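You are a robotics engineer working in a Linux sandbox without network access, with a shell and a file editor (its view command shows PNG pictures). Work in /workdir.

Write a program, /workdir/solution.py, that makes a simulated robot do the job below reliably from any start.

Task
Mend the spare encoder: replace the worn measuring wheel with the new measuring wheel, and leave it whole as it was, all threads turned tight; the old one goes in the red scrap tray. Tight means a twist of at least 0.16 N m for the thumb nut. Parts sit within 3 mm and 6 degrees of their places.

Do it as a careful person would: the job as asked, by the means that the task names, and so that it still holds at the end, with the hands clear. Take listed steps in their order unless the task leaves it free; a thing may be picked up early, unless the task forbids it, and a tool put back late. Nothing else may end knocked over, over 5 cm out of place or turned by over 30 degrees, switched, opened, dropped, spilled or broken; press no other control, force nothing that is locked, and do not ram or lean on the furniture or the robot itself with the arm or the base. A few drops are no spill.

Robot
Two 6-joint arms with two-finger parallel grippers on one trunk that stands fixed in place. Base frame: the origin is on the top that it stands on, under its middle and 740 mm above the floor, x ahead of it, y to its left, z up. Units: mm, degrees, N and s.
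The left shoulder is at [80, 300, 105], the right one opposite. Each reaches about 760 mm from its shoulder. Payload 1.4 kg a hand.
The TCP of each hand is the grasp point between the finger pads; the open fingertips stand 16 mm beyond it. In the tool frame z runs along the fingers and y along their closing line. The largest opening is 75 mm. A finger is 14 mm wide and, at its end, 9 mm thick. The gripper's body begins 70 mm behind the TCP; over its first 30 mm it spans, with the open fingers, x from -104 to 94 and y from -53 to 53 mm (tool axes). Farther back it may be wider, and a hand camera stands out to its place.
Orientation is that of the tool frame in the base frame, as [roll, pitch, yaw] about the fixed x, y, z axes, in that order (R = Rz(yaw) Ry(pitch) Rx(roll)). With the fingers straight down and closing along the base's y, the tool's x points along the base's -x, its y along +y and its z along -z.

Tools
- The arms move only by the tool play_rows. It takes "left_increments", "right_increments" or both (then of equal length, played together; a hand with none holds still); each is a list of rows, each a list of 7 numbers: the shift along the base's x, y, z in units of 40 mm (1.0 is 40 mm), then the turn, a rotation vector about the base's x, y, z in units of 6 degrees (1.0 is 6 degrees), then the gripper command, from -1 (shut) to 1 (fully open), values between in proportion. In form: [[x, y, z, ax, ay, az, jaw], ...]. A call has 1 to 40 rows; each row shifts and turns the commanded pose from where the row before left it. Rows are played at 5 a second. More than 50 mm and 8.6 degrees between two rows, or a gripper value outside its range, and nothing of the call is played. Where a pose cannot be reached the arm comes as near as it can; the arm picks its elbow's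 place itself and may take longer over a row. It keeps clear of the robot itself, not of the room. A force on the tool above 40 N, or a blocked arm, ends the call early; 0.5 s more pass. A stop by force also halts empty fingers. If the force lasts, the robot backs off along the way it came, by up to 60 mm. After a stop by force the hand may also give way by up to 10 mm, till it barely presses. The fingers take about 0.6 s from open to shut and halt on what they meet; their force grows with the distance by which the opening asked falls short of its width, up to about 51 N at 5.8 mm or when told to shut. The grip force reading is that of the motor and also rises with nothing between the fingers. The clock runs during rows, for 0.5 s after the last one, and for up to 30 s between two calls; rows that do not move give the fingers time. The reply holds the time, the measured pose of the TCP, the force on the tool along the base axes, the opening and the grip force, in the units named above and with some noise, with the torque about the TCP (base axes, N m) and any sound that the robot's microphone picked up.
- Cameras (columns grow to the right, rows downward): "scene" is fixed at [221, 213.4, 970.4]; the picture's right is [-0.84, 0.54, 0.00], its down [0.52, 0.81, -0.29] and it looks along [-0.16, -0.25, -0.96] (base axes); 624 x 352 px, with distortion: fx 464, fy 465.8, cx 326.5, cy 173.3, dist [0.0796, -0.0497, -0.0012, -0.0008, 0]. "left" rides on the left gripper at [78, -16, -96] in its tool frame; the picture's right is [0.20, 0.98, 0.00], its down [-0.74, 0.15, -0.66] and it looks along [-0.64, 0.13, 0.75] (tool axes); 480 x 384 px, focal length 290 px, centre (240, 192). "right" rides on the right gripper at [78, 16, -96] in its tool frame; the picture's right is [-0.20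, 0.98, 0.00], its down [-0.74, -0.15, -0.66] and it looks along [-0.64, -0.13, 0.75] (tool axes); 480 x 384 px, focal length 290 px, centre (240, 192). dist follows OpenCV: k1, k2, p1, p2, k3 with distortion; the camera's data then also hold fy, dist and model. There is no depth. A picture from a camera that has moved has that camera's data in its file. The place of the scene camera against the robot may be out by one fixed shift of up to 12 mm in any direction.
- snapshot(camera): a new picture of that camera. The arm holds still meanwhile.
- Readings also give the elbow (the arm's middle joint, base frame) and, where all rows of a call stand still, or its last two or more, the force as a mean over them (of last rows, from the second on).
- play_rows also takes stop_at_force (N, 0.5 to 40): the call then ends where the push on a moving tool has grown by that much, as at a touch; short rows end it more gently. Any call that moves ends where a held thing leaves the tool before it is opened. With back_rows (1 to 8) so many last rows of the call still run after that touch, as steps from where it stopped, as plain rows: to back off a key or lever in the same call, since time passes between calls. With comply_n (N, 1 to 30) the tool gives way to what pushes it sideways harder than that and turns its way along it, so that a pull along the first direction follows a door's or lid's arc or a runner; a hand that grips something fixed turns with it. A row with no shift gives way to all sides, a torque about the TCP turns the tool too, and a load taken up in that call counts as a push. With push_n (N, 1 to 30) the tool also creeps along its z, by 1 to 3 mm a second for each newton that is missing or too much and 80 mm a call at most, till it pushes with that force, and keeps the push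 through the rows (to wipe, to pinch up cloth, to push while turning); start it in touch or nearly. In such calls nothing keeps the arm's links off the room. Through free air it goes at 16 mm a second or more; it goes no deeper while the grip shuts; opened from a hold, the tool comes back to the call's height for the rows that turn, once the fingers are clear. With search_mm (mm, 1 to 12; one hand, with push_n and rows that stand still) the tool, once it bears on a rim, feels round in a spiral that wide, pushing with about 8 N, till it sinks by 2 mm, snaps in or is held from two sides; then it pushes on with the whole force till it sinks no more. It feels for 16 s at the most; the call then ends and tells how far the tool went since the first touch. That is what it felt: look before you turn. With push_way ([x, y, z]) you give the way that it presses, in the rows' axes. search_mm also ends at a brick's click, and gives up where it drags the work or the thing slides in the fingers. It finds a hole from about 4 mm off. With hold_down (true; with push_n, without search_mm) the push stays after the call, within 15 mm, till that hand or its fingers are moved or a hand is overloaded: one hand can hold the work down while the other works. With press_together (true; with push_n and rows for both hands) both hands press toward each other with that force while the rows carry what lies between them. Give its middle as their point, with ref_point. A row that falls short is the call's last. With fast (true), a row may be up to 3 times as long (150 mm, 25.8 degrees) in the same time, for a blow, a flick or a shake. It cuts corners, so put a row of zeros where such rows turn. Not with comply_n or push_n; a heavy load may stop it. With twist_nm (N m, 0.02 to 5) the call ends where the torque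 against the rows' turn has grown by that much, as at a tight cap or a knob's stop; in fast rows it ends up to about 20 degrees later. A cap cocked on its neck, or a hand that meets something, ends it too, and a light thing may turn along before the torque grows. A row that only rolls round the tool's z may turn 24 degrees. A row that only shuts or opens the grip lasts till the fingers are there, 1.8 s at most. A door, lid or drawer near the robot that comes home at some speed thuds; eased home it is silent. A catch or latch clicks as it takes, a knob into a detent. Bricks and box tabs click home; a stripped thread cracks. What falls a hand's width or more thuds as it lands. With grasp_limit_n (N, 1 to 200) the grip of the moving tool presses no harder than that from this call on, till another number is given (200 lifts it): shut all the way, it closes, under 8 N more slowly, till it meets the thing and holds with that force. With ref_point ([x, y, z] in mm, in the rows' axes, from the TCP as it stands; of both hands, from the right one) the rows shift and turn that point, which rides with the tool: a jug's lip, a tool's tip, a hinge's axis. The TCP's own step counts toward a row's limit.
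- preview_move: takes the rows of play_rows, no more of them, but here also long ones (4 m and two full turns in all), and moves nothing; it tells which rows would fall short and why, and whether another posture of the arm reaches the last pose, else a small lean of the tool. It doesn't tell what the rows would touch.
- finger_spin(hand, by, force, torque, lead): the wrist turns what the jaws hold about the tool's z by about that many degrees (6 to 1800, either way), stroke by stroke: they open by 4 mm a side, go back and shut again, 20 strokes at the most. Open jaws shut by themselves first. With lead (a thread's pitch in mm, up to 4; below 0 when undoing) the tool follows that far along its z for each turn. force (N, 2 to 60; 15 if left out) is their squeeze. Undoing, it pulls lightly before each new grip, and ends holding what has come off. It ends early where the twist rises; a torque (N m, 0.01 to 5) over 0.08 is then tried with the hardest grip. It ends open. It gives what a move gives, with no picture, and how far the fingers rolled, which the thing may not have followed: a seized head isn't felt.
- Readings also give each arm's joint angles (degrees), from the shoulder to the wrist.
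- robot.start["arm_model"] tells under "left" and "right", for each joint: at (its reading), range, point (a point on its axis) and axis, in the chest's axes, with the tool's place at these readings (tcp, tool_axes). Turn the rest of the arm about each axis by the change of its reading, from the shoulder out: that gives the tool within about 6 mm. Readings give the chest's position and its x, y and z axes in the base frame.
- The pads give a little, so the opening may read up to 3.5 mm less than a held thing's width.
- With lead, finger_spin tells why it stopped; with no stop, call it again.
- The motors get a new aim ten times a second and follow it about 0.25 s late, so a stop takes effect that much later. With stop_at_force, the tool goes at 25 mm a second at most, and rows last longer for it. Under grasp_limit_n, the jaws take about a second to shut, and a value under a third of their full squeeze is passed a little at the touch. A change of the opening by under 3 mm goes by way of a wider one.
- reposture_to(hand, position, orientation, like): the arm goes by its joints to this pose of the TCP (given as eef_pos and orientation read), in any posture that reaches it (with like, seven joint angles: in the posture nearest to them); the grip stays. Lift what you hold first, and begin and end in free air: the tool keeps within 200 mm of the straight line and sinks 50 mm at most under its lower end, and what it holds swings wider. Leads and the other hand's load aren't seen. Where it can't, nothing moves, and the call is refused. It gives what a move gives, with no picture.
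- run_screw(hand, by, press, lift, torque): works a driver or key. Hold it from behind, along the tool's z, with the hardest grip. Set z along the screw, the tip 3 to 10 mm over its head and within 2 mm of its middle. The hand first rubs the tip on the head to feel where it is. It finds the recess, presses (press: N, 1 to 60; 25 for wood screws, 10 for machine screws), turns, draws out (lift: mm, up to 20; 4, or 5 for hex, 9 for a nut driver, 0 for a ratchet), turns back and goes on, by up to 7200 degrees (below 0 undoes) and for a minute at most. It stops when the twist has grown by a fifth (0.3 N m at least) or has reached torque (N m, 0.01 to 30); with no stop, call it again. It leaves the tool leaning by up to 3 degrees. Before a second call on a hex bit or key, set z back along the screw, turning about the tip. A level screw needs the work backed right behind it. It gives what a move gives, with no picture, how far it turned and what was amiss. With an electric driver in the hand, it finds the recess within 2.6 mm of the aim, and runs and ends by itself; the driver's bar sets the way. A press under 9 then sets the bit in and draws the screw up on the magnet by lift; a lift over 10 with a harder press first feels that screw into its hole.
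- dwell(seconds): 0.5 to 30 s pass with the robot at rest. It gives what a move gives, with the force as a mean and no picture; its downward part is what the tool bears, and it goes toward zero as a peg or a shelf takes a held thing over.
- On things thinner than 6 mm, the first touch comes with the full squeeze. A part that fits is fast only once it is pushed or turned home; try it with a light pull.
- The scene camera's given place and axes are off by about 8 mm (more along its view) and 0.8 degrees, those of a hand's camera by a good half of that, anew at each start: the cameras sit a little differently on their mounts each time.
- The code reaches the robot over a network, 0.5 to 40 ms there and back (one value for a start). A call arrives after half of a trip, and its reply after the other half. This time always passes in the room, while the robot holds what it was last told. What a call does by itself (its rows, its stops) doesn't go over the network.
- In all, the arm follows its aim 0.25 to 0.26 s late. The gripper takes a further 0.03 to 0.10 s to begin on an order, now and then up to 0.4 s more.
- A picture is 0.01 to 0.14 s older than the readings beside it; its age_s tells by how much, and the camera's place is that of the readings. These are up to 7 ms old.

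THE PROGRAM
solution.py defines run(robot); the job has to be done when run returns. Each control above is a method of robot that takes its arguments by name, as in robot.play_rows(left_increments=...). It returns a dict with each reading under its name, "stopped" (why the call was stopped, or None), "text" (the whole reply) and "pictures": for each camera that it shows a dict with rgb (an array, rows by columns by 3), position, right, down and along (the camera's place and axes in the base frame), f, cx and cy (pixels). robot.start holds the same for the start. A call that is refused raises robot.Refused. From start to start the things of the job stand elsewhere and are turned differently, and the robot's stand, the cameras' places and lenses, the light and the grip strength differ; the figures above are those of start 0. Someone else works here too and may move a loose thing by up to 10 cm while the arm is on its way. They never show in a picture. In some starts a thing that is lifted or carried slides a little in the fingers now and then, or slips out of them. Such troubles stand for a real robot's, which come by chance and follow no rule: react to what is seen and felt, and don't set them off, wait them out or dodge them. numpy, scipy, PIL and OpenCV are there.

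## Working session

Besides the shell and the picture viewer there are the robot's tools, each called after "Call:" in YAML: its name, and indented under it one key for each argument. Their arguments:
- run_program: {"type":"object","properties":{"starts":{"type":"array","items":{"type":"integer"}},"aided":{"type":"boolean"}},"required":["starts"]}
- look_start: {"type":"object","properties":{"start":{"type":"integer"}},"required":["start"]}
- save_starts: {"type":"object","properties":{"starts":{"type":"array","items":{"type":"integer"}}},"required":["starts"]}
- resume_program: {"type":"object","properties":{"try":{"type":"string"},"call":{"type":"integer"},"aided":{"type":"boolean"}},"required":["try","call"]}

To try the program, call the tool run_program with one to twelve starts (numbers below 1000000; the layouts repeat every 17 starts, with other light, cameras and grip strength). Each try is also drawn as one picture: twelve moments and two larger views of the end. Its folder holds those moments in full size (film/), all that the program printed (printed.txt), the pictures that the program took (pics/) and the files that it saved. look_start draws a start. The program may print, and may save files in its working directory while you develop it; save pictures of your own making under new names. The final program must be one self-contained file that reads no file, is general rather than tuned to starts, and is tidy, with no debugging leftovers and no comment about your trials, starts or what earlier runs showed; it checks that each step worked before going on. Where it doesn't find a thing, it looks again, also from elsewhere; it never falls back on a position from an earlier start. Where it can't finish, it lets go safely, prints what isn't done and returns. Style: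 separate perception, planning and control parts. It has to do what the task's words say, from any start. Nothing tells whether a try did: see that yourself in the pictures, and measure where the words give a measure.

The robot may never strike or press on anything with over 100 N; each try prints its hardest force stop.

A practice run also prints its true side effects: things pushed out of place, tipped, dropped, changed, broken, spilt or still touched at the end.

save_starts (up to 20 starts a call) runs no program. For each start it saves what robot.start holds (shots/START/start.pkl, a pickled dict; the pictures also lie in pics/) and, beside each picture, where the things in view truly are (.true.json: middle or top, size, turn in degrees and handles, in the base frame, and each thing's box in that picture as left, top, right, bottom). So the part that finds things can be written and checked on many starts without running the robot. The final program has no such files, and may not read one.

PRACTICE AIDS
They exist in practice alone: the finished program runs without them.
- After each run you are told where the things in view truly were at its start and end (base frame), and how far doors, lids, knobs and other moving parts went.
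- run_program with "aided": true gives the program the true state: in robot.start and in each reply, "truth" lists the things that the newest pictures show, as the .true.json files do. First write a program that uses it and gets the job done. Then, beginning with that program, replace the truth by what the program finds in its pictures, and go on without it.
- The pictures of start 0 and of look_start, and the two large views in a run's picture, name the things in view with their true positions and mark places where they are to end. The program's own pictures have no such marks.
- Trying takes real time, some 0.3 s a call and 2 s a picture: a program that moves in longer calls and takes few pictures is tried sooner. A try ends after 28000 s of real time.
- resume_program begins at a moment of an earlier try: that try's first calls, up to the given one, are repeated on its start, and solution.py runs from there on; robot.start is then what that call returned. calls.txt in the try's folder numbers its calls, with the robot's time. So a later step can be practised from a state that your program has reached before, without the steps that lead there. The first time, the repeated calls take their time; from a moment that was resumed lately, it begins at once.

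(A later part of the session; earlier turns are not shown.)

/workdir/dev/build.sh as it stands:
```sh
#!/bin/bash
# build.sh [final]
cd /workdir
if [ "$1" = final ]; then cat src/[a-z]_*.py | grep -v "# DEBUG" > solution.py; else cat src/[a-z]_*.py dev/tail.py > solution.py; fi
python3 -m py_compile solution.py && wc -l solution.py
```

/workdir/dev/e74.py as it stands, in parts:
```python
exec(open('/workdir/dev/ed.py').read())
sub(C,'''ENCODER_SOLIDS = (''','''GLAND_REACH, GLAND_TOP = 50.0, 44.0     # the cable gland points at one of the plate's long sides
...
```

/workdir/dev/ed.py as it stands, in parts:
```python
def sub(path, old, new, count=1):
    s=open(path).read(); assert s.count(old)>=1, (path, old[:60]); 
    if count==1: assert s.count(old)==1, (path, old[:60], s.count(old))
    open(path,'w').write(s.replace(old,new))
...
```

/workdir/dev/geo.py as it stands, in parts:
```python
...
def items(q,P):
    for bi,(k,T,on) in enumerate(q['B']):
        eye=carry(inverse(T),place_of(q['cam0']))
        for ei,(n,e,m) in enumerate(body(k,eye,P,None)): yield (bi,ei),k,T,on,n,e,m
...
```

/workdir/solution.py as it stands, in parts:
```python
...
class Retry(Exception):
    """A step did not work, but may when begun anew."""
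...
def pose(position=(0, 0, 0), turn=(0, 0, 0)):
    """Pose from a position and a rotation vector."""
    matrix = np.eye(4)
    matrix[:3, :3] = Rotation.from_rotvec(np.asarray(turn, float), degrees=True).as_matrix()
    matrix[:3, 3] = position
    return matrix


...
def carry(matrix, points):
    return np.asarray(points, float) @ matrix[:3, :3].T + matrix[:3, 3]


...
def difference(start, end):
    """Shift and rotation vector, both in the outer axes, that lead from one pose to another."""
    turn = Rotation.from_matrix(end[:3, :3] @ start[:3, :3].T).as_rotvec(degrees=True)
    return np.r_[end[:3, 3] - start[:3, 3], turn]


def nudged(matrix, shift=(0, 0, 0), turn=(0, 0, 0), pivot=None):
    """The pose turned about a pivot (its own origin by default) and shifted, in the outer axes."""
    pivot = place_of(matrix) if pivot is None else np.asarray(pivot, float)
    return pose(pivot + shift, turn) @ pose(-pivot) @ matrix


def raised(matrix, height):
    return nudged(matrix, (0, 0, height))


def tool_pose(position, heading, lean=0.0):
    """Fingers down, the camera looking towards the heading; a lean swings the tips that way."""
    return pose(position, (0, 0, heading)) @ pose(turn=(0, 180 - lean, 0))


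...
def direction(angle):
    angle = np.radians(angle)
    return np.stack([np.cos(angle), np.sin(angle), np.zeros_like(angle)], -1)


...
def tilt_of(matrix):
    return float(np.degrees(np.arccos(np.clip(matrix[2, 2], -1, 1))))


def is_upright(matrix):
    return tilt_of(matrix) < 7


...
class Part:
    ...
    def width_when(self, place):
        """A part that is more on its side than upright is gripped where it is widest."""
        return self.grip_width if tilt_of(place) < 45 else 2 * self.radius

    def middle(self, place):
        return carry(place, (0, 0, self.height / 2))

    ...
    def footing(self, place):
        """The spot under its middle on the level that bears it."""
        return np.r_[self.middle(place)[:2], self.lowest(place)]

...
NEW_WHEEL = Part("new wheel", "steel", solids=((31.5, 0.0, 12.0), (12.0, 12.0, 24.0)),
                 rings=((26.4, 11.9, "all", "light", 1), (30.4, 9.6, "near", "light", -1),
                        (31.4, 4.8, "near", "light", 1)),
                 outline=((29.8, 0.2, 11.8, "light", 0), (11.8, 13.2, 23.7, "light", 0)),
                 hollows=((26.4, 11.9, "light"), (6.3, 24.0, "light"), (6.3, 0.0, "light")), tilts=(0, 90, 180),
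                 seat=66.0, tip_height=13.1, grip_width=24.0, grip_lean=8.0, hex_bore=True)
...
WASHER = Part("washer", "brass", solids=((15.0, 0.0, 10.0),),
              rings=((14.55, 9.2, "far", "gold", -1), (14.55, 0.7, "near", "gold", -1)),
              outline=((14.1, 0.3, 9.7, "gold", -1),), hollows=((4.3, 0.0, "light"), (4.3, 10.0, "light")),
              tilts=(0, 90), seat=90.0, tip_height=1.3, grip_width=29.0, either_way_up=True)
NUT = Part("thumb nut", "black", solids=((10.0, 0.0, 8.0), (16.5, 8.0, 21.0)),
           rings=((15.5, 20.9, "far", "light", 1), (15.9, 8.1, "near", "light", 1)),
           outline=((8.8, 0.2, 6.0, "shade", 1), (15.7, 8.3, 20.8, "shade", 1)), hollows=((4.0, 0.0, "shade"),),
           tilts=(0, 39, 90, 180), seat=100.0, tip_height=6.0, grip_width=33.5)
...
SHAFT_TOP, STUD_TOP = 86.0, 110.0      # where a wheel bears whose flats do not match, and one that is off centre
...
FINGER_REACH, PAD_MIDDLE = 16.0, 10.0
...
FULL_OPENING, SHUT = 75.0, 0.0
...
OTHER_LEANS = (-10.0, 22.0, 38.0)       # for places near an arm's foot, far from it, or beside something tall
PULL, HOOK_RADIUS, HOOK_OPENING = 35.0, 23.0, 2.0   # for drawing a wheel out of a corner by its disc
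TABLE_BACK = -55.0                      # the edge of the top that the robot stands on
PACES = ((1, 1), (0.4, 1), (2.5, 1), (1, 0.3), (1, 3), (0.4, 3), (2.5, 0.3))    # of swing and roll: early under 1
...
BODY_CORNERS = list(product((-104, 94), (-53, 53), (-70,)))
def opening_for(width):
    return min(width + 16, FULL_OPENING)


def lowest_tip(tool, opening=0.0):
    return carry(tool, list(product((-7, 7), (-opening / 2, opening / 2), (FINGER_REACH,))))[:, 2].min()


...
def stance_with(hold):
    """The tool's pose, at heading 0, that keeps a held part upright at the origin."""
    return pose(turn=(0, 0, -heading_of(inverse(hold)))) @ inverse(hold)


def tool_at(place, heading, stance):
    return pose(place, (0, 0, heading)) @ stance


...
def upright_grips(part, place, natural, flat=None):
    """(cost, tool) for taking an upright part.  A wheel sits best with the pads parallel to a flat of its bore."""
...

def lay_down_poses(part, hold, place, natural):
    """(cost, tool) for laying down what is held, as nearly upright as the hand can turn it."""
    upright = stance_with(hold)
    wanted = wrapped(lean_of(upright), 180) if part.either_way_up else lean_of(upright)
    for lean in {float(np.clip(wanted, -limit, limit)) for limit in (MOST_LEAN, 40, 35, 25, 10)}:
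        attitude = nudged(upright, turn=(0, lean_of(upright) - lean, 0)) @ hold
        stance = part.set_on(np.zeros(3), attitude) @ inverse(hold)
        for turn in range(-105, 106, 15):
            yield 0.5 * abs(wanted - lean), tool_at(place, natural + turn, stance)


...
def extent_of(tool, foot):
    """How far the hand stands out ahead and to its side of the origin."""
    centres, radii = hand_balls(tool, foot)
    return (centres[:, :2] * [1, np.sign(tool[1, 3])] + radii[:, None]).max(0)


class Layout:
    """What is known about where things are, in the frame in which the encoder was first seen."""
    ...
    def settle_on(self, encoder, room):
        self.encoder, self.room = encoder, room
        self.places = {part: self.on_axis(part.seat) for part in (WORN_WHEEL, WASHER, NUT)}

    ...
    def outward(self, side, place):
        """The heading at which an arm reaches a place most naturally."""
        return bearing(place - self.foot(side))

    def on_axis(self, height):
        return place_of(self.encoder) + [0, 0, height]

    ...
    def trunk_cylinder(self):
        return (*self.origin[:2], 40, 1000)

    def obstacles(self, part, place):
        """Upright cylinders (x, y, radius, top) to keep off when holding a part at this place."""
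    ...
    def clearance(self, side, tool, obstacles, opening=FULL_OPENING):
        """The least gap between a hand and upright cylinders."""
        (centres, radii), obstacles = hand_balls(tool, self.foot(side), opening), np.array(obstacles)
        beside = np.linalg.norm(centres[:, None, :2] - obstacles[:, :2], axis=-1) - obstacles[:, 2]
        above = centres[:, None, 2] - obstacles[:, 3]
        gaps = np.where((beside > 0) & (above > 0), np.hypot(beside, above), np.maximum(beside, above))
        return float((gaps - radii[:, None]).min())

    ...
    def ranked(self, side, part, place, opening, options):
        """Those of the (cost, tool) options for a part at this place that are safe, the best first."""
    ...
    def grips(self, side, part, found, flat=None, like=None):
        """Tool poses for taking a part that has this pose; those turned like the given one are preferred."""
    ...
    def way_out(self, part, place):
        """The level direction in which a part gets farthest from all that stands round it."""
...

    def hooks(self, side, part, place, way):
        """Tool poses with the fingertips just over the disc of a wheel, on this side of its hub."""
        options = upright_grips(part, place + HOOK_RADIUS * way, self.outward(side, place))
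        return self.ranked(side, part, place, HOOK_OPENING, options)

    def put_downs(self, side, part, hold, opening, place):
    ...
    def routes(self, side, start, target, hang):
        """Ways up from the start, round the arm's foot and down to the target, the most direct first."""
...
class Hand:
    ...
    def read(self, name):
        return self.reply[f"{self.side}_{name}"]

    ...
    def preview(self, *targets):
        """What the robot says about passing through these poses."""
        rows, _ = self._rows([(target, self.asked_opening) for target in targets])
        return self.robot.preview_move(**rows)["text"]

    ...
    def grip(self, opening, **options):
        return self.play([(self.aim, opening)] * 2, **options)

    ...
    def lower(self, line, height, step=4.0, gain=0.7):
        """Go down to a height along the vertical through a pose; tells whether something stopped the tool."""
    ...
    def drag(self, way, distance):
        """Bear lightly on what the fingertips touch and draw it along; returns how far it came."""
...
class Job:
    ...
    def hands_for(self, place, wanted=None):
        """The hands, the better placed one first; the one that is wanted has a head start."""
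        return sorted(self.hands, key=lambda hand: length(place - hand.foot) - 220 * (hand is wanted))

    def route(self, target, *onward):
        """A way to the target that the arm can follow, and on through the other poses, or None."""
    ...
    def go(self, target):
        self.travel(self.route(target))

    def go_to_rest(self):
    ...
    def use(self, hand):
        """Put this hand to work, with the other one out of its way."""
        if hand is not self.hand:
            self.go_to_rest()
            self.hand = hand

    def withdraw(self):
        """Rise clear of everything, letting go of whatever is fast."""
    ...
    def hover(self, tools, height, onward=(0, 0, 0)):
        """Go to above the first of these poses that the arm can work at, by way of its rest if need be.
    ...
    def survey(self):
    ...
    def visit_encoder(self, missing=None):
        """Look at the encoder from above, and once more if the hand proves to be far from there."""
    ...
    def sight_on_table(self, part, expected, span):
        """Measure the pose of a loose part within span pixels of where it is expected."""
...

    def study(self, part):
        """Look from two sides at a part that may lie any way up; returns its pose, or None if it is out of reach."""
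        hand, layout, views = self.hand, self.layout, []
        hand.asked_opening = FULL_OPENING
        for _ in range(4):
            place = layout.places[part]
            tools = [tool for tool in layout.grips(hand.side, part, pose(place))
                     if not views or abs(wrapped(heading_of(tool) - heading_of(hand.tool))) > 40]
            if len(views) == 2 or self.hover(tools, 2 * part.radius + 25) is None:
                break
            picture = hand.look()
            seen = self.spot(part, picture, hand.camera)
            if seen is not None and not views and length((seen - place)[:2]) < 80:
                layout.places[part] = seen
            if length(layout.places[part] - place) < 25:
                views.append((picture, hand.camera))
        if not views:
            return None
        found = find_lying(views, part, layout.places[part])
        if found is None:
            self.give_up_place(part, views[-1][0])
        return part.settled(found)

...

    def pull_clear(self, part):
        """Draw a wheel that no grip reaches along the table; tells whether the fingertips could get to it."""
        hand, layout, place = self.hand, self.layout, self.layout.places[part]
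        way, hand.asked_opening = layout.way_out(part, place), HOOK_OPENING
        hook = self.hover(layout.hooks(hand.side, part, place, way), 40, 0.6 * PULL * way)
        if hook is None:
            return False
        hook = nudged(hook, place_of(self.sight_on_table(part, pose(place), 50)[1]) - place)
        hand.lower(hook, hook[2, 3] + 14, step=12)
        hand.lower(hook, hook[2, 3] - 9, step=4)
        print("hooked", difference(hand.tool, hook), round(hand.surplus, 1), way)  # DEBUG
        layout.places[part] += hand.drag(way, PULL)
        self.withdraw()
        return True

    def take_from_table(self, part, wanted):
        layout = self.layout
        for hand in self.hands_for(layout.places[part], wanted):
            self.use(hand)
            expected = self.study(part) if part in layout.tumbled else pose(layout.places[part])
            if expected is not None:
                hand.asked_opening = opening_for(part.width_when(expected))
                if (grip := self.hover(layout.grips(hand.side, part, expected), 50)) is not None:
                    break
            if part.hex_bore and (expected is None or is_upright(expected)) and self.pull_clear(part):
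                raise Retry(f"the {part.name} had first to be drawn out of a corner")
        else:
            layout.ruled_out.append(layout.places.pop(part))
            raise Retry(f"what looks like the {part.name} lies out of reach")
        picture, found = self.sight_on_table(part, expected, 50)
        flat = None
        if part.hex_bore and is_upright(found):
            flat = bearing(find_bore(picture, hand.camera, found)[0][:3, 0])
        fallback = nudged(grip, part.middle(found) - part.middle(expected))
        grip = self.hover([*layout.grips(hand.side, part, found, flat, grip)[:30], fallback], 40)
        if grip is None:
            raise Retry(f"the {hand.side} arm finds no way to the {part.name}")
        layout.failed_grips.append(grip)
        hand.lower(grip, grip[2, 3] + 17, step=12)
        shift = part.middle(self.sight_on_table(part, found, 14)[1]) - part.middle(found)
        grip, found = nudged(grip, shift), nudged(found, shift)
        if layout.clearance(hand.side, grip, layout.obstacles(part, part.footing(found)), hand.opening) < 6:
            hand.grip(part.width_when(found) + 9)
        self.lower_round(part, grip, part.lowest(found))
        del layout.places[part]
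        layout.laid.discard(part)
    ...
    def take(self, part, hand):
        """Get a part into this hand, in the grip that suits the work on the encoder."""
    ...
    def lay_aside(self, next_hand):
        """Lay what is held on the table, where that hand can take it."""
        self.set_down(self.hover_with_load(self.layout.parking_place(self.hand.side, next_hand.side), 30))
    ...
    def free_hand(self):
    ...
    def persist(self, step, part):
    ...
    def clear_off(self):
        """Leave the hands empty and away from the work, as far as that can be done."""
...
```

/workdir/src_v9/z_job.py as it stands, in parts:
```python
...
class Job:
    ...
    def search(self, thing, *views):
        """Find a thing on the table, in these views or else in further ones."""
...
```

```bash
cd /workdir && cat > dev/nook.py <<'EOF'
import sys; sys.path.insert(0, '/workdir')
import numpy as np, importlib, solution as S
from solution import *
np.set_printoptions(precision=1, suppress=True, linewidth=170)
feet = {'left': np.array([60., 300, 0]), 'right': np.array([60., -300, 0])}
rest = tool_pose((304, 296, 127), 0, 0)
lay = Layout(feet, extent_of(rest, feet['left']))
lay.settle_on(pose((130, 30, 0)), None); lay.places = {}
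def best(side, spot, sways, leans):
    nat = lay.outward(side, spot); out = []
    obs = lay.obstacles(NEW_WHEEL, spot)
    for lean, sway, turn in product(leans, sways, range(-105, 106, 15)):
        tool = tool_pose((0, 0, 0), nat + turn, lean) @ pose(turn=(sway, 0, 0))
        if 180 - tilt_of(tool) > 55: continue
        tool = nudged(tool, spot + [0, 0, 13] - carry(tool, (0, 0, FINGER_REACH)))
        if carry(tool, BODY_CORNERS)[:, 2].min() < 4: continue
        inward = -np.degrees(np.arcsin(tool[:3, 2] @ direction(nat)))
        if inward > 15: continue
        out.append((round(lay.clearance(side, tool, obs, 2)), turn, lean, sway))
    return max(out)
for side, pts in (('left', [(55, 75), (45, 84), (44, 61), (60, 60), (65, 45), (60, 30), (20, 75), (0, 75), (-20, 75), (0, 95), (-25, 95)]), ('right', [(55, -75), (44, -61), (60, -40), (60, -10), (0, -75), (-20, -75)])):
    for p in pts:
        spot = np.r_[p, 0.0]
        print(side, p, 'now', best(side, spot, (0,), (-10, 8, 22, 38)), 'sway', best(side, spot, (-40, -20, 0, 20, 40), (-10, 8, 22, 38)))
EOF
python3 dev/nook.py
```

```text
left (55, 75) now (14, -45, 38, 0) sway (22, -75, -10, -40)
left (45, 84) now (23, -45, 38, 0) sway (31, 90, 8, 20)
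left (44, 61) now (11, -45, 38, 0) sway (28, -75, -10, -40)
left (60, 60) now (7, -30, 38, 0) sway (15, 105, 22, 40)
left (65, 45) now (2, -30, 38, 0) sway (6, 105, 22, 40)
left (60, 30) now (-4, 30, -10, 0) sway (8, 105, 22, 40)
left (20, 75) now (10, -105, -10, 0) sway (29, 105, -10, 20)
left (0, 75) now (10, 30, 38, 0) sway (29, -75, -10, -40)
left (-20, 75) now (18, 30, 38, 0) sway (32, -15, 8, -40)
left (0, 95) now (23, -90, -10, 0) sway (46, -75, -10, -20)
left (-25, 95) now (36, 45, 38, 0) sway (51, -15, -10, -40)
right (55, -75) now (30, 45, 38, 0) sway (45, -75, -10, -20)
right (44, -61) now (11, 45, 38, 0) sway (30, -75, -10, -40)
right (60, -40) now (13, 60, 38, 0) sway (21, -60, 8, -40)
right (60, -10) now (2, 75, 38, 0) sway (13, -75, 8, -40)
right (0, -75) now (10, -30, 38, 0) sway (29, 75, -10, 40)
right (-20, -75) now (18, -30, 38, 0) sway (32, 75, -10, 40)
```

```bash
cd /workdir && cat > dev/nookprev.py <<'EOF'

# practice only: which attitudes reach into the nook?
def _job(robot):
    job = Job(robot); job.survey(); lay = job.layout
    job.visit_encoder(); job.go_to_rest(); lay.places = {}
    data = []
    side = 'left'; hand = job.hand; hand.asked_opening = 2
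    hand.grip(2)
    for p in ((55, 75), (44, 61), (65, 45), (60, 20), (20, 75), (-10, 75)):
        spot = np.r_[p, 0.0] + lay.origin; nat = lay.outward(side, spot); obs = lay.obstacles(NEW_WHEEL, spot); out = []
        for lean, sway, turn in product((-10, 8, 22, 38), (-40, -20, 0, 20, 40), range(-105, 106, 15)):
            tool = tool_pose((0, 0, 0), nat + turn, lean) @ pose(turn=(sway, 0, 0))
            if 180 - tilt_of(tool) > 55: continue
            tool = nudged(tool, spot + [0, 0, 13] - carry(tool, (0, 0, FINGER_REACH)))
            if carry(tool, BODY_CORNERS)[:, 2].min() < 4: continue
            inward = -np.degrees(np.arcsin(tool[:3, 2] @ direction(nat)))
            if inward > 15: continue
            out.append((round(lay.clearance(side, tool, obs, 2)), round(lay.clearance(side, tool, [lay.trunk_cylinder()], 2)), turn, lean, sway, tool))
        out.sort(key=lambda e: -e[0])
        for e in out[:50]:
            way = next(lay.routes(side, hand.tool, raised(e[-1], 40), hand.hang + hand.droop))
            v = hand.preview(*way, e[-1])
            print('P', p, e[:5], len(way) + 1, v[:170].replace('left hand would fall short', ''))
EOF
dev/build.sh && cat dev/nookprev.py >> solution.py
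```

```text
2022 solution.py
```

Call:
run_program:
  starts: [424]

```text
start 424: the program ran to its end; ended at 42 s after 308 calls; force stops 0; side effects: none; picture: runs/057_start424/film.png
truly, at the start (base frame, mm): new measuring wheel middle [45.0, 153.0, 12.0], turned -36.0 degrees; clamp washer middle [130.0, 30.0, 95.0], turned -90.0 degrees; thumb nut middle [130.0, 30.0, 111.0], turned -90.0 degrees; worn measuring wheel middle [130.0, 30.0, 78.0], turned -90.0 degrees; red scrap tray top [167.0, -160.0, 4.0], turned -97.0 degrees; scrap tray middle [167.0, -160.0, 14.0], turned -97.0 degrees
truly, at the end (base frame, mm): new measuring wheel middle [45.0, 153.0, 12.0], turned -36.0 degrees; clamp washer middle [130.0, 30.0, 95.0], turned -90.0 degrees; thumb nut middle [130.0, 30.0, 111.0], turned -90.0 degrees; worn measuring wheel middle [130.0, 30.0, 78.0], turned -90.0 degrees; red scrap tray top [167.0, -160.0, 4.0], turned -97.0 degrees; scrap tray middle [167.0, -160.0, 14.0], turned -97.0 degrees

P (-10, 75) (13, 13, 0, -10, -40) 37 : row 31, 32, 33, 34, 37 (row 31: the arm would meet the robot's body; short by 8.0 mm and 0.0 degrees; no clear posture reaches the last pose f
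P (-10, 75) (13, 13, -90, 8, -20) 24 every row is in reach
P (-10, 75) (13, 30, 105, 22, 40) 24 every row is in reach
P (-10, 75) (11, 11, -60, 22, -20) 24 every row is in reach
P (-10, 75) (10, 10, -30, 8, -20) 27 : row 22, 27 (row 22: the arm would meet the robot's body; short by 13.0 mm and 1.0 degrees; no clear posture reaches the last pose from here)
P (-10, 75) (10, 31, -15, 22, -40) 28 : row 19, 20, 21, 28 (row 19: the arm would meet the robot's body; short by 8.0 mm and 1.0 degrees; no clear posture reaches the last pose from 
P (-10, 75) (8, 8, -75, -10, 0) 31 : row 31 (row 31: the arm would meet the robot's body; short by 20.0 mm and 0.0 degrees; no clear posture reaches the last pose from here)
P (-10, 75) (8, 30, -30, 8, -40) 30 : row 21, 22, 23, 24, 25, 26, 27, 28, 29, 30 (row 21: the arm would meet the robot's body; short by 19.0 mm and 2.0 degrees; another posture of 
P (-10, 75) (8, 8, 45, 38, -20) 30 : row 28 (row 28: the arm would meet the robot's body; short by 17.0 mm and 5.0 degrees; no clear posture reaches the last pose from here; it do
P (-10, 75) (8, 8, 45, 38, 0) 26 : row 26 (row 26: the arm would meet the robot's body; short by 7.0 mm and 0.0 degrees; no clear posture reaches the last pose from here; it doe
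P (-10, 75) (7, 7, -30, -10, -20) 32 : row 32 (row 32: the arm would meet the robot's body; short by 29.0 mm and 0.0 degrees; no clear posture reaches the last pose from here; it do
P (-10, 75) (7, 30, -75, 8, -40) 26 every row is in reach
P (-10, 75) (7, 30, 75, 8, 40) 22 : row 22 (row 22: the arm would meet the robot's body; short by 15.0 mm and 0.0 degrees; no clear posture reaches the last pose from here; it do
P (-10, 75) (6, 16, -45, 22, -20) 26 every row is in reach
P (-10, 75) (5, 5, 15, 22, -40) 31 : row 29, 30, 31 (row 29: the arm would meet the robot's body; short by 15.0 mm and 6.0 degrees; no clear posture reaches the last pose from her
P (-10, 75) (5, 5, 75, 22, 20) 24 : row 24 (row 24: the arm would meet the robot's body; short by 10.0 mm and 0.0 degrees; no clear posture reaches the last pose from here)
P (-10, 75) (3, 3, 75, -10, 20) 22 : row 22 (row 22: the arm would meet the robot's body; short by 29.0 mm and 0.0 degrees; no clear posture reaches the last pose from here)
P (-10, 75) (3, 30, -60, 8, -40) 27 every row is in reach
```

```bash
cd /workdir && grep "^P" runs/057_start424/printed.txt | python3 -c "
import sys,re,collections
d=collections.OrderedDict()
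for l in sys.stdin:
    m=re.match(r'P (\(.*?\)) \((.*?)\) (\d+) (.*)',l)
    p,e,n,v=m.groups(); e=e.replace(' ','')
    if 'every row' in v: s='OK'
    else:
        rows=re.search(r'row ([\d, ]+)\(',v); rows=[int(x) for x in rows.group(1).replace(',',' ').split()] if rows else []
        why='J' if 'joint' in v else 'B' if 'body' in v else '?'
        sh=re.search(r'short by ([\d.]+)',v)
        s=why+(sh.group(1)[:-2] if sh else '')+('' if int(n) in rows else 'way')
    d.setdefault(p,[]).append(e+':'+s)
for p,v in d.items(): print(p,'  '.join(v)); print()
"
```

```text
(55, 75) 18,40,-75,-10,-40:OK  18,22,-60,-10,-40:B21  18,20,105,8,20:OK  18,25,75,38,20:OK  17,17,-90,-10,-20:OK  17,32,90,8,20:OK  16,26,105,-10,20:OK  16,36,60,38,20:OK  15,25,-105,-10,-20:OK  15,41,90,-10,20:OK  15,41,75,8,20:OK  15,29,60,22,20:OK  15,15,75,22,20:OK  14,23,-90,22,-20:OK  14,14,-75,22,-20:OK  13,47,75,-10,40:OK  13,18,-105,8,-20:OK  13,13,90,38,20:OK  12,32,-105,22,-20:OK  12,39,-90,38,-20:OK  11,38,-75,38,-20:OK  11,36,-60,38,-20:OK  11,22,-60,38,0:OK  10,30,-45,38,0:OK  8,48,-105,22,-40:OK  8,44,105,22,40:OK  7,47,60,-10,40:OK  6,6,-75,-10,-20:B9  6,45,75,-10,20:OK  6,6,-90,8,-20:OK  6,6,-60,22,-20:OK  6,39,-105,38,-20:J6  6,15,-75,38,0:OK  6,33,-30,38,20:OK  5,36,-15,38,20:OK  4,37,45,8,20:OK  4,39,60,8,20:OK  4,4,90,22,20:OK  3,3,-15,22,20:OK  3,5,30,38,0:OK  2,42,-75,8,-40:OK  2,47,75,8,40:OK  2,9,-90,38,0:J6way  1,1,45,38,0:OK  0,32,-30,38,0:OK  -1,39,45,38,20:OK  -2,-2,-45,-10,-40:B9  -2,2,90,-10,0:OK  -2,-1,0,8,20:OK  -2,38,45,22,20:OK

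(44, 61) 26,28,-75,-10,-40:B29  20,20,60,38,20:OK  19,19,-60,38,-20:OK  18,20,-75,38,-20:OK  17,17,75,38,20:B31  16,16,-105,-10,-20:B28  16,16,105,-10,20:OK  16,30,-105,22,-40:OK  16,26,105,22,40:OK  15,15,-60,-10,-40:B36  14,14,90,8,20:B28  11,30,75,-10,40:OK  11,20,45,22,20:OK  11,21,-90,38,-20:OK  11,11,-45,38,0:B6  10,10,60,22,20:OK  10,21,45,38,20:OK  9,9,-90,-10,-20:B30  9,30,-75,8,-40:B17  9,29,75,8,40:OK  9,9,-90,22,-20:B9  8,16,-30,38,0:B6  8,18,-15,38,20:B4  8,8,90,38,20:B33  7,27,90,-10,20:B25  7,23,75,8,20:B27  7,18,-105,22,-20:OK  6,21,60,8,20:OK  6,29,60,8,40:OK  5,17,-60,8,-40:B26  4,29,60,22,40:OK  4,4,-60,38,0:B9  3,17,-45,38,-20:B6  2,28,-90,-10,-40:B21  2,2,-45,-10,-40:B17  2,30,90,-10,40:OK  2,2,105,8,20:B28  2,22,-60,22,-40:B17  0,0,-105,8,-20:B26  0,0,-75,22,-20:B10  -1,-1,75,22,20:B30  -2,15,-30,38,20:B9  -3,-3,-75,-10,-20:B7  -3,30,-105,8,-40:OK  -3,-1,-45,8,-40:B9  -3,28,105,8,40:OK  -3,-3,-75,38,0:B10  -3,0,-60,38,20:J8  -3,-3,105,38,20:J29  -4,29,60,-10,40:OK

(65, 45) 4,10,-75,-10,-40:B12  4,14,90,8,20:OK  4,27,105,8,40:OK  4,24,105,22,40:OK  3,7,-75,8,-40:B30  3,30,90,22,40:OK  3,4,60,38,20:OK  2,23,-90,-10,-40:B31  2,31,90,8,40:OK  2,22,45,22,20:OK  2,13,60,22,20:OK  2,19,-60,38,-20:B6  2,17,-45,38,-20:B10  1,33,90,-10,40:OK  1,25,-90,8,-40:B17  1,32,75,8,40:OK  1,30,-90,22,-40:B8  1,1,-60,22,-40:B21  1,7,-105,22,-20:B6  1,22,-75,38,-20:OK  1,16,-45,38,0:B4  1,8,-30,38,0:B5  1,1,-15,38,0:B10  1,22,45,38,20:OK  0,33,-105,8,-40:B12  0,0,-105,8,-20:B15  0,32,60,22,40:OK  0,23,-90,38,-20:OK  0,24,30,38,20:OK  -1,35,-105,22,-40:OK  -1,16,-75,22,-40:B19  -1,31,75,22,40:OK  -1,4,-30,38,-20:B21  -1,24,-15,38,20:OK  -1,25,15,38,20:B16  -2,27,60,8,20:OK  -2,28,75,8,20:OK  -2,-2,-90,22,-20:B9  -2,25,0,38,20:B6  -3,12,0,22,20:OK  -3,33,45,22,40:OK  -4,27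,30,22,20:OK  -5,32,60,8,40:OK  -5,-5,0,38,0:B14  -6,-6,75,22,20:B5  -7,9,90,-10,20:OK  -7,-7,105,-10,20:OK  -7,34,75,-10,40:OK  -7,-7,105,8,20:OK  -7,20,15,22,20:OK

(60, 20) 5,10,105,8,40:B39  4,13,90,22,40:B37  2,9,0,-10,20:J13  2,2,-90,8,-40:B17  2,6,-90,22,-40:B38  1,16,-105,8,-40:B40  1,7,30,38,20:B35  0,11,-105,-10,-40:B15  0,0,30,-10,0:J14  0,5,105,-10,40:B38  0,14,75,22,40:B36  0,0,105,22,40:B37  -1,-1,-90,-10,-40:B29  -1,14,15,-10,20:J9  -1,3,-15,8,20:B30  -1,12,75,8,20:B33  -1,18,-30,8,40:J12  -1,15,90,8,40:B37  -1,1,-60,38,-20:B37  -1,-1,45,38,20:B35  -2,-2,-15,-10,20:J10  -2,9,15,38,20:B35  -3,18,-105,22,-40:B32  -4,9,0,38,20:B34  -5,17,0,-10,40:J30  -5,6,0,8,20:B31  -5,-5,90,8,20:B35  -5,18,-15,8,40:J11  -5,7,30,22,20:B33  -5,-5,60,22,20:B34  -5,12,-45,22,40:J11  -5,-5,-45,38,-20:B42  -6,19,-30,22,40:J7  -6,15,60,22,40:B34  -6,4,-75,38,-20:B32  -7,12,45,8,20:B32  -7,3,-75,38,20:J14  -8,-8,-75,22,-40:B15  -8,2,45,22,20:B34  -8,-2,-90,38,0:J3  -8,5,-60,38,20:J11  -9,-9,45,-10,0:J10  -9,12,60,8,20:B32  -9,15,75,8,40:B34  -10,-10,-30,8,20:B30  -10,18,0,8,40:B27  -10,11,15,22,20:B33  -10,6,-90,38,-20:B30  -10,5,-75,38,0:B28  -10,1,-60,38,0:B31

(20, 75) 29,29,-105,-10,-20:OK  29,29,105,-10,20:OK  28,31,-75,-10,-40:OK  28,28,-90,-10,-20:OK  23,23,-75,38,-20:OK  23,23,-60,38,-20:OK  23,23,60,38,20:OK  23,23,75,38,20:OK  22,22,90,38,20:OK  21,21,105,38,20:J24way  20,31,-60,-10,-40:OK  20,20,-75,-10,-20:OK  18,28,-45,-10,-40:B26  16,16,60,8,20:OK  15,15,-30,-10,-40:B35  14,31,75,-10,40:OK  13,13,75,8,20:OK  13,13,-90,22,-20:OK  13,23,45,38,20:OK  11,11,60,22,20:OK  10,10,-105,-10,0:B5  10,31,-105,22,-40:OK  10,10,-75,22,-20:OK  10,31,105,22,40:OK  10,10,15,38,-20:B12  9,9,-60,-10,-20:B24  9,29,90,-10,20:OK  9,9,90,8,20:OK  9,9,-60,22,-20:B9  8,8,75,22,20:OK  8,8,90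,22,20:OK  7,7,-60,8,-20:B14  6,6,-75,8,-20:OK  6,6,45,22,20:B9  6,6,105,22,20:OK  5,5,-105,8,-20:OK  5,5,-90,8,-20:OK  5,5,105,8,20:OK  4,32,-75,8,-40:OK  4,32,60,8,40:OK  4,32,75,8,40:OK  4,4,-30,38,20:B14  3,23,-90,38,-20:OK  3,3,30,38,0:B9  2,6,45,8,20:B15  0,2,0,22,40:B21  0,0,-45,38,0:B9  0,16,-15,38,20:B10  -1,16,60,-10,20:B20  -1,0,-45,22,-20:B10

(-10, 75) 30,30,-75,-10,-40:OK  30,30,-15,8,-40:B17  29,29,-30,-10,-40:OK  27,27,-90,-10,-20:OK  27,27,-75,-10,-20:OK  27,27,-60,-10,-20:OK  26,26,-15,-10,-40:B12  25,29,-45,-10,-40:OK  24,24,-105,-10,-20:OK  24,24,105,-10,20:OK  23,30,-60,-10,-40:OK  22,22,-75,8,-20:OK  22,22,105,22,20:OK  21,21,-60,38,-20:OK  21,21,75,38,20:OK  21,21,90,38,20:OK  21,21,105,38,20:J14  20,20,-60,8,-20:OK  20,20,0,22,-40:B14  20,20,60,38,20:B4  18,18,-45,-10,-20:OK  18,18,-45,8,-20:OK  18,18,45,38,20:B5  17,17,15,38,-20:B5  16,25,60,8,40:B23  15,20,-75,38,-20:OK  15,15,30,38,-20:B10  15,15,30,38,0:B6  14,14,90,-10,20:B29  14,28,75,-10,40:B25  14,14,0,8,-40:B24  14,14,90,22,20:B7  13,13,0,-10,-40:B8  13,13,-90,8,-20:OK  13,30,105,22,40:OK  11,11,-60,22,-20:OK  10,10,-30,8,-20:B13  10,31,-15,22,-40:B8  8,8,-75,-10,0:B20  8,30,-30,8,-40:B19  8,8,45,38,-20:B17way  8,8,45,38,0:B7  7,7,-30,-10,-20:B29  7,30,-75,8,-40:OK  7,30,75,8,40:B15  6,16,-45,22,-20:OK  5,5,15,22,-40:B15  5,5,75,22,20:B10  3,3,75,-10,20:B29  3,30,-60,8,-40:OK
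```

```bash
cd /workdir && cat > dev/e80.py <<'EOF'
exec(open('/workdir/dev/ed.py').read())
sub(E, '''PULL, HOOK_RADIUS, HOOK_OPENING = 35.0, 23.0, 2.0   # for drawing a wheel out of a corner by its disc
''', '''PULL, HOOK_RADIUS, HOOK_OPENING = 35.0, 23.0, 2.0   # for drawing a part out of a corner, a wheel by its disc
''')
sub(E, '''def lay_down_poses(part, hold, place, natural):''', '''def hook_poses(spot, natural):
    """(cost, tool) with the shut fingertips just over a spot.  A sideways sway takes them farthest into a corner."""
    for lean, sway, turn in product((8.0, *OTHER_LEANS), (0, -20, 20), range(-105, 106, 15)):
        tool = tool_pose((0, 0, 0), natural + turn, lean) @ pose(turn=(sway, 0, 0))
        tips = np.r_[carry(tool, (0, 0, FINGER_REACH))[:2], lowest_tip(tool) - 1]
        yield 0.25 * abs(lean) + 0.2 * abs(sway), nudged(tool, spot - tips)


def lay_down_poses(part, hold, place, natural):''')
sub(E, '''    def hooks(self, side, part, place, way):
        """Tool poses with the fingertips just over the disc of a wheel, on this side of its hub."""
        options = upright_grips(part, place + HOOK_RADIUS * way, self.outward(side, place))
        return self.ranked(side, part, place, HOOK_OPENING, options)
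''', '''    def hooks(self, side, part, found):
        """Tool poses for dragging a part that has this pose: an upright wheel by its disc, all else by its top."""
        place = part.footing(found)
        if part.hex_bore and is_upright(found):
            spot = place + HOOK_RADIUS * self.way_out(part, place) + [0, 0, part.solids[0][2]]
        else:
            spot = 2 * part.middle(found) - place
        return self.ranked(side, part, place, HOOK_OPENING, hook_poses(spot, self.outward(side, place)))
''')
sub(Z, '''    def study(self, part):
        """Look from two sides at a part that may lie any way up; returns its pose, or None if it is out of reach."""
        hand, layout, views = self.hand, self.layout, []
        hand.asked_opening = FULL_OPENING
        for _ in range(4):
            place = layout.places[part]
            tools = [tool for tool in layout.grips(hand.side, part, pose(place))
''', '''    def study(self, part, plan):
        """The pose of a loose part, or None if the hand reaches none of the poses that this planner gives for it.

        A part that may lie any way up is looked at from two sides.
        """
        hand, layout, views = self.hand, self.layout, []
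        if part not in layout.tumbled:
            return pose(layout.places[part])
        for _ in range(4):
            place = layout.places[part]
            tools = [tool for tool in plan(hand.side, part, pose(place))
''')
s = open(Z).read()
a = s.index('    def pull_clear(self, part):'); b = s.index('        picture, found = self.sight_on_table(part, expected, 50)\n        flat = None')
s = s[:a] + '''    def pull_clear(self, part):
        """Draw a part that no grip reaches along the table, and have the step begun anew."""
        layout = self.layout
        for hand in self.hands_for(layout.places[part]):
            self.use(hand)
            hand.asked_opening = HOOK_OPENING
            if (found := self.study(part, layout.hooks)) is None:
                continue
            way = layout.way_out(part, part.footing(found))
            if (hook := self.hover(layout.hooks(hand.side, part, found), 40, 0.6 * PULL * way)) is None:
                continue
            hook = nudged(hook, part.middle(self.sight_on_table(part, found, 50)[1]) - part.middle(found))
            hand.lower(hook, hook[2, 3] + 14, step=12)
            hand.lower(hook, hook[2, 3] - 9, step=4)
            print("hooked", difference(hand.tool, hook), round(hand.surplus, 1), way)  # DEBUG
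            layout.places[part] += hand.drag(way, PULL)
            raise Retry(f"the {part.name} had first to be drawn out of a corner")
        layout.ruled_out.append(layout.places.pop(part))
        raise Retry(f"what looks like the {part.name} lies out of reach")

    def reach_for_loose(self, part, wanted):
        """Bring a hand over a part on the table; returns the part's pose and the grip."""
        layout = self.layout
        for hand in self.hands_for(layout.places[part], wanted):
            self.use(hand)
            hand.asked_opening = FULL_OPENING
            if (found := self.study(part, layout.grips)) is not None:
                hand.asked_opening = opening_for(part.width_when(found))
                if (grip := self.hover(layout.grips(hand.side, part, found), 50)) is not None:
                    return found, grip
        return self.pull_clear(part)

    def take_from_table(self, part, wanted):
        expected, grip = self.reach_for_loose(part, wanted)
        hand, layout = self.hand, self.layout
''' + s[b:]
open(Z, 'w').write(s)
sub(Z, '''        if grip is None:
            raise Retry(f"the {hand.side} arm finds no way to the {part.name}")
''', '''        if grip is None:
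            self.pull_clear(part)
''')
EOF
python3 dev/e80.py && cat > dev/nookdrop.py <<'EOF'

# practice only: drops on the post's side of the encoder, then recovery
def _job(robot):
    import random
    job = Job(robot); job.survey(); lay = job.layout
    random.seed(int(robot.start['pictures']['scene']['rgb'].sum()) + SEED)
    def truth(part):
        key = {'thumb nut': 'thumb', 'washer': 'clamp', 'worn wheel': 'worn', 'new wheel': 'new'}[part.name]
        t = [x for x in robot.snapshot(camera='scene').get('truth') or [] if x['name'].startswith(key)]
        return ([int(v) for v in t[0]['centre']], t[0]['tilt']) if t else None
    def grab(part): job.take(part, job.fitter)
    lost = set()
    for part in PARTS:
        if part in lost: continue
        try:
            job.persist(grab, part)
            for k in range(ROUNDS):
                hand = job.hand
                for _ in range(30):
                    where = lay.on_axis(0) + random.uniform(*RADII) * direction(random.uniform(*BEARINGS))
                    tool = tool_at(where + [0, 0, STUD_TOP + 12 + hand.droop], lay.outward(hand.side, where) + random.uniform(-40, 10), stance_with(hand.hold))
                    if lay.clearance(hand.side, tool, [lay.trunk_cylinder()]) > 8 and job.route(tool): break
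                job.go(tool); hand.load = None; hand.grip(opening_for(hand.opening)); robot.dwell(seconds=3)
                job.withdraw(); job.go_to_rest(); lay.tumbled.add(part)
                t0 = hand.reply['t']; print('Dropped', part.name, where - lay.origin, '->', truth(part))
                job.persist(grab, part); print('Recovered', part.name, 'attempts', job.attempt + 1, 'time', round(job.hand.reply['t'] - t0))
            job.lay_aside(job.fitter)
        except Trouble as r:
            job.free_hand(); job.go_to_rest(); print('LOST', part.name, truth(part)); lost.add(part)
            if part is NUT or part is WASHER: lay.places.pop(part, None)
    job.clear_off()
EOF
cat > dev/bnook.sh <<'EOF'
#!/bin/bash
cd /workdir; dev/build.sh >/dev/null; echo "PARTS, ROUNDS, RADII, BEARINGS, SEED = $1, $2, $3, $4, ${5:-0}" >> solution.py; cat dev/nookdrop.py >> solution.py; python3 -m py_compile solution.py && wc -l solution.py
EOF
chmod +x dev/bnook.sh; dev/bnook.sh "(NEW_WHEEL,)" 4 "(20, 70)" "(125, 190)"; cat dev/ed.py
```

```text
2076 solution.py
def sub(path, old, new, count=1):
    s=open(path).read(); assert s.count(old)>=1, (path, old[:60]); 
    if count==1: assert s.count(old)==1, (path, old[:60], s.count(old))
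    open(path,'w').write(s.replace(old,new))
def cut(path, a, b, new):
    s=open(path).read(); i=s.index(a); k=s.index(b,i); open(path,'w').write(s[:i]+new+s[k:])
A,B,C,D,E,F,Z=['/workdir/src/'+n+'.py' for n in ('a_geometry','b_edges','c_models','d_table','e_planning','f_control','z_job')]
```

Call:
run_program:
  starts: [424,421,408,409,410,411]
  aided: true

```text
start 424: the program ran to its end; ended at 1722 s after 13469 calls; force stops 0; side effects: none; picture: runs/058_start424/film.png
truly, at the start (base frame, mm): new measuring wheel middle [45.0, 153.0, 12.0], turned -36.0 degrees; clamp washer middle [130.0, 30.0, 95.0], turned -90.0 degrees; thumb nut middle [130.0, 30.0, 111.0], turned -90.0 degrees; worn measuring wheel middle [130.0, 30.0, 78.0], turned -90.0 degrees; red scrap tray top [167.0, -160.0, 4.0], turned -97.0 degrees; scrap tray middle [167.0, -160.0, 14.0], turned -97.0 degrees
truly, at the end (base frame, mm): new measuring wheel middle [74.0, 186.0, 12.0], turned -130.0 degrees; clamp washer middle [130.0, 30.0, 95.0], turned -90.0 degrees; thumb nut middle [130.0, 30.0, 111.0], turned -90.0 degrees; worn measuring wheel middle [130.0, 30.0, 78.0], turned -90.0 degrees; red scrap tray top [167.0, -160.0, 4.0], turned -97.0 degrees; scrap tray middle [167.0, -160.0, 14.0], turned -97.0 degrees
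Dropped new wheel [107.4  49.9   0. ] -> ([36, 105, 12], 180)
Setback: the new wheel is not where it was.
Recovered new wheel attempts 2 time 218
Dropped new wheel [105.7  48.4   0. ] -> ([74, 186, 12], 180)
Setback: the fingers missed the new wheel.
Setback: the new wheel had first to be drawn out of a corner.
Setback: the new wheel had first to be drawn out of a corner.
Setback: the new wheel had first to be drawn out of a corner.
Setback: the new wheel had first to be drawn out of a corner.
Setback: the new wheel had first to be drawn out of a corner.
Setback: the new wheel had first to be drawn out of a corner.
Setback: the new wheel had first to be drawn out of a corner.
Setback: the new wheel had first to be drawn out of a corner.
Setback: what looks like the new wheel lies out of reach.
Setback: what looks like the new wheel lies out of reach.
Setback: what looks like the new wheel lies out of reach.
LOST new wheel ([74, 186, 12], 180)

start 421: the program ran to its end; ended at 694 s after 877 calls; force stops 0; side effects: wheel new on the floor; picture: runs/058_start421/film.png
truly, at the start (base frame, mm): new measuring wheel middle [14.0, 150.0, 12.0], turned -34.0 degrees; clamp washer middle [130.0, 30.0, 95.0], turned -90.0 degrees; thumb nut middle [130.0, 30.0, 111.0], turned -90.0 degrees; worn measuring wheel middle [130.0, 30.0, 78.0], turned -90.0 degrees; red scrap tray top [229.0, -109.0, 4.0], turned -109.0 degrees; scrap tray middle [229.0, -109.0, 14.0], turned -109.0 degrees
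truly, at the end (base frame, mm): clamp washer middle [130.0, 30.0, 95.0], turned -90.0 degrees; thumb nut middle [130.0, 30.0, 111.0], turned -90.0 degrees; worn measuring wheel middle [130.0, 30.0, 78.0], turned -90.0 degrees; red scrap tray top [229.0, -109.0, 4.0], turned -109.0 degrees; scrap tray middle [229.0, -109.0, 14.0], turned -109.0 degrees
Dropped new wheel [105.4  62.5   0. ] -> ([-114, 883, -728], 0)
Setback: the new wheel is nowhere to be seen.
Setback: the new wheel is not where it was.
Setback: the new wheel is nowhere to be seen.
Setback: the new wheel is nowhere to be seen.
Setback: the new wheel is nowhere to be seen.
Setback: the new wheel is not where it was.
Setback: the fingers missed the new wheel.
Setback: the new wheel is nowhere to be seen.
Setback: the new wheel is not where it was.
Setback: the new wheel is nowhere to be seen.
Setback: the new wheel is not where it was.
Setback: the new wheel is nowhere to be seen.
LOST new wheel None

start 408: the program ran to its end; ended at 840 s after 852 calls; force stops 0; side effects: wheel new on the floor; picture: runs/058_start408/film.png
truly, at the start (base frame, mm): new measuring wheel middle [151.0, 184.0, 12.0], turned -57.0 degrees; clamp washer middle [130.0, 30.0, 95.0], turned -90.0 degrees; thumb nut middle [130.0, 30.0, 111.0], turned -90.0 degrees; worn measuring wheel middle [130.0, 30.0, 78.0], turned -90.0 degrees; red scrap tray top [245.0, -165.0, 4.0], turned -91.0 degrees; scrap tray middle [245.0, -165.0, 14.0], turned -91.0 degrees
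truly, at the end (base frame, mm): clamp washer middle [130.0, 30.0, 95.0], turned -90.0 degrees; thumb nut middle [130.0, 30.0, 111.0], turned -90.0 degrees; worn measuring wheel middle [130.0, 30.0, 78.0], turned -90.0 degrees; red scrap tray top [245.0, -165.0, 4.0], turned -91.0 degrees; scrap tray middle [245.0, -165.0, 14.0], turned -91.0 degrees
Setback: the new wheel is not where it was.
Dropped new wheel [111.   44.7   0. ] -> ([83, 108, 13], 177)
Setback: the new wheel is not where it was.
Setback: the new wheel is not where it was.
Setback: the new wheel is not where it was.
Recovered new wheel attempts 4 time 184
Dropped new wheel [105.3  40.    0. ] -> ([119, 91, -728], 0)
Setback: the new wheel is nowhere to be seen.
Setback: the new wheel is nowhere to be seen.
Setback: the new wheel is nowhere to be seen.
Setback: the new wheel is nowhere to be seen.
Setback: the new wheel is nowhere to be seen.
Setback: the new wheel is nowhere to be seen.
Setback: the new wheel is nowhere to be seen.
Setback: the new wheel is nowhere to be seen.
Setback: the new wheel is nowhere to be seen.
Setback: the new wheel is nowhere to be seen.
Setback: the new wheel is nowhere to be seen.
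Setback: the new wheel is nowhere to be seen.
LOST new wheel None

start 409: the program ran to its end; ended at 579 s after 667 calls; force stops 0; side effects: none; picture: runs/058_start409/film.png
truly, at the start (base frame, mm): new measuring wheel middle [198.0, 184.0, 12.0], turned -65.0 degrees; thumb nut middle [130.0, 30.0, 111.0], turned -90.0 degrees; worn measuring wheel middle [130.0, 30.0, 78.0], turned -90.0 degrees; red scrap tray top [190.0, -190.0, 4.0], turned -103.0 degrees; scrap tray middle [190.0, -190.0, 14.0], turned -103.0 degrees
truly, at the end (base frame, mm): new measuring wheel middle [256.0, 110.0, 31.0], turned 134.0 degrees; thumb nut middle [130.0, 30.0, 111.0], turned -90.0 degrees; worn measuring wheel middle [130.0, 30.0, 78.0], turned -90.0 degrees; red scrap tray top [190.0, -190.0, 4.0], turned -103.0 degrees; scrap tray middle [190.0, -190.0, 14.0], turned -103.0 degrees
Dropped new wheel [105.6  37.3   0. ] -> ([-4, 111, 12], 180)
Recovered new wheel attempts 1 time 119
Dropped new wheel [101.7  67.1   0. ] -> ([75, 101, 13], 176)
Setback: the new wheel is not where it was.
Setback: the new wheel is not where it was.
Setback: the fingers missed the new wheel.
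Setback: the new wheel is not where it was.
Setback: the new wheel is not where it was.
Setback: the new wheel is not where it was.
Setback: the new wheel is nowhere to be seen.
Setback: the new wheel is not where it was.
Setback: the new wheel is not where it was.
Setback: the new wheel is not where it was.
Setback: the new wheel is not where it was.
Setback: the new wheel is not where it was.
LOST new wheel ([256, 110, 31], 90)

start 410: the program ran to its end; ended at 1314 s after 2361 calls; force stops 0; side effects: none; picture: runs/058_start410/film.png
truly, at the start (base frame, mm): new measuring wheel middle [172.0, 182.0, 12.0], turned -63.0 degrees; clamp washer middle [130.0, 30.0, 95.0], turned -90.0 degrees; thumb nut middle [130.0, 30.0, 111.0], turned -90.0 degrees; worn measuring wheel middle [130.0, 30.0, 78.0], turned -90.0 degrees; red scrap tray top [228.0, -104.0, 4.0], turned -117.0 degrees; scrap tray middle [228.0, -104.0, 14.0], turned -117.0 degrees
truly, at the end (base frame, mm): new measuring wheel middle [247.0, 111.0, 12.0], turned -138.0 degrees; clamp washer middle [130.0, 30.0, 95.0], turned -90.0 degrees; thumb nut middle [130.0, 30.0, 111.0], turned -90.0 degrees; worn measuring wheel middle [130.0, 30.0, 78.0], turned -90.0 degrees; red scrap tray top [228.0, -104.0, 4.0], turned -117.0 degrees; scrap tray middle [228.0, -104.0, 14.0], turned -117.0 degrees
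Dropped new wheel [108.5  50.    0. ] -> ([37, 91, 12], 180)
Setback: the fingers missed the new wheel.
Setback: the new wheel is not where it was.
Setback: the new wheel is not where it was.
Setback: the new wheel is not where it was.
Setback: the new wheel is not where it was.
Setback: the new wheel is not where it was.
Setback: the new wheel is not where it was.
Setback: the new wheel is not where it was.
Setback: the new wheel is not where it was.
Setback: the new wheel is not where it was.
Setback: the new wheel is not where it was.
Recovered new wheel attempts 12 time 486
Dropped new wheel [116.8  44.2   0. ] -> ([44, 132, 12], 0)
Recovered new wheel attempts 1 time 38
Dropped new wheel [96.2 71.5  0. ] -> ([44, 97, 12], 0)
Setback: the new wheel is not where it was.
Setback: the new wheel is not where it was.
Setback: the new wheel is not where it was.
Setback: the new wheel is not where it was.
Setback: the new wheel is not where it was.
Recovered new wheel attempts 6 time 172
Dropped new wheel [113.8  51.8   0. ] -> ([6, 169, 12], 180)
Setback: the fingers did not get down to the new wheel.
Setback: the fingers did not get down to the new wheel.
Setback: the new wheel is not where it was.
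Setback: the new wheel is not where it was.
Setback: the new wheel is not where it was.
Recovered new wheel attempts 6 time 525

start 411: the program ran to its end; ended at 394 s after 448 calls; force stops 0; side effects: wheel new on the floor; picture: runs/058_start411/film.png
truly, at the start (base frame, mm): new measuring wheel middle [-1.0, 140.0, 12.0], turned -55.0 degrees; thumb nut middle [130.0, 30.0, 111.0], turned -90.0 degrees; worn measuring wheel middle [130.0, 30.0, 78.0], turned -90.0 degrees; red scrap tray top [108.0, -138.0, 4.0], turned -98.0 degrees; scrap tray middle [108.0, -138.0, 14.0], turned -98.0 degrees
truly, at the end (base frame, mm): clamp washer middle [130.0, 30.0, 95.0], turned -90.0 degrees; thumb nut middle [130.0, 30.0, 111.0], turned -90.0 degrees; worn measuring wheel middle [130.0, 30.0, 78.0], turned -90.0 degrees; red scrap tray top [108.0, -138.0, 4.0], turned -98.0 degrees; scrap tray middle [108.0, -138.0, 14.0], turned -98.0 degrees
Dropped new wheel [100.6  49.5   0. ] -> ([-18, 252, -728], 180)
Setback: what looks like the new wheel lies out of reach.
Setback: the new wheel is nowhere to be seen.
Setback: what looks like the new wheel lies out of reach.
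Setback: the new wheel is nowhere to be seen.
Setback: what looks like the new wheel lies out of reach.
Setback: the new wheel is nowhere to be seen.
Setback: what looks like the new wheel lies out of reach.
Setback: the new wheel is nowhere to be seen.
Setback: what looks like the new wheel lies out of reach.
Setback: the new wheel is nowhere to be seen.
Setback: what looks like the new wheel lies out of reach.
Setback: the new wheel is nowhere to be seen.
LOST new wheel None
```

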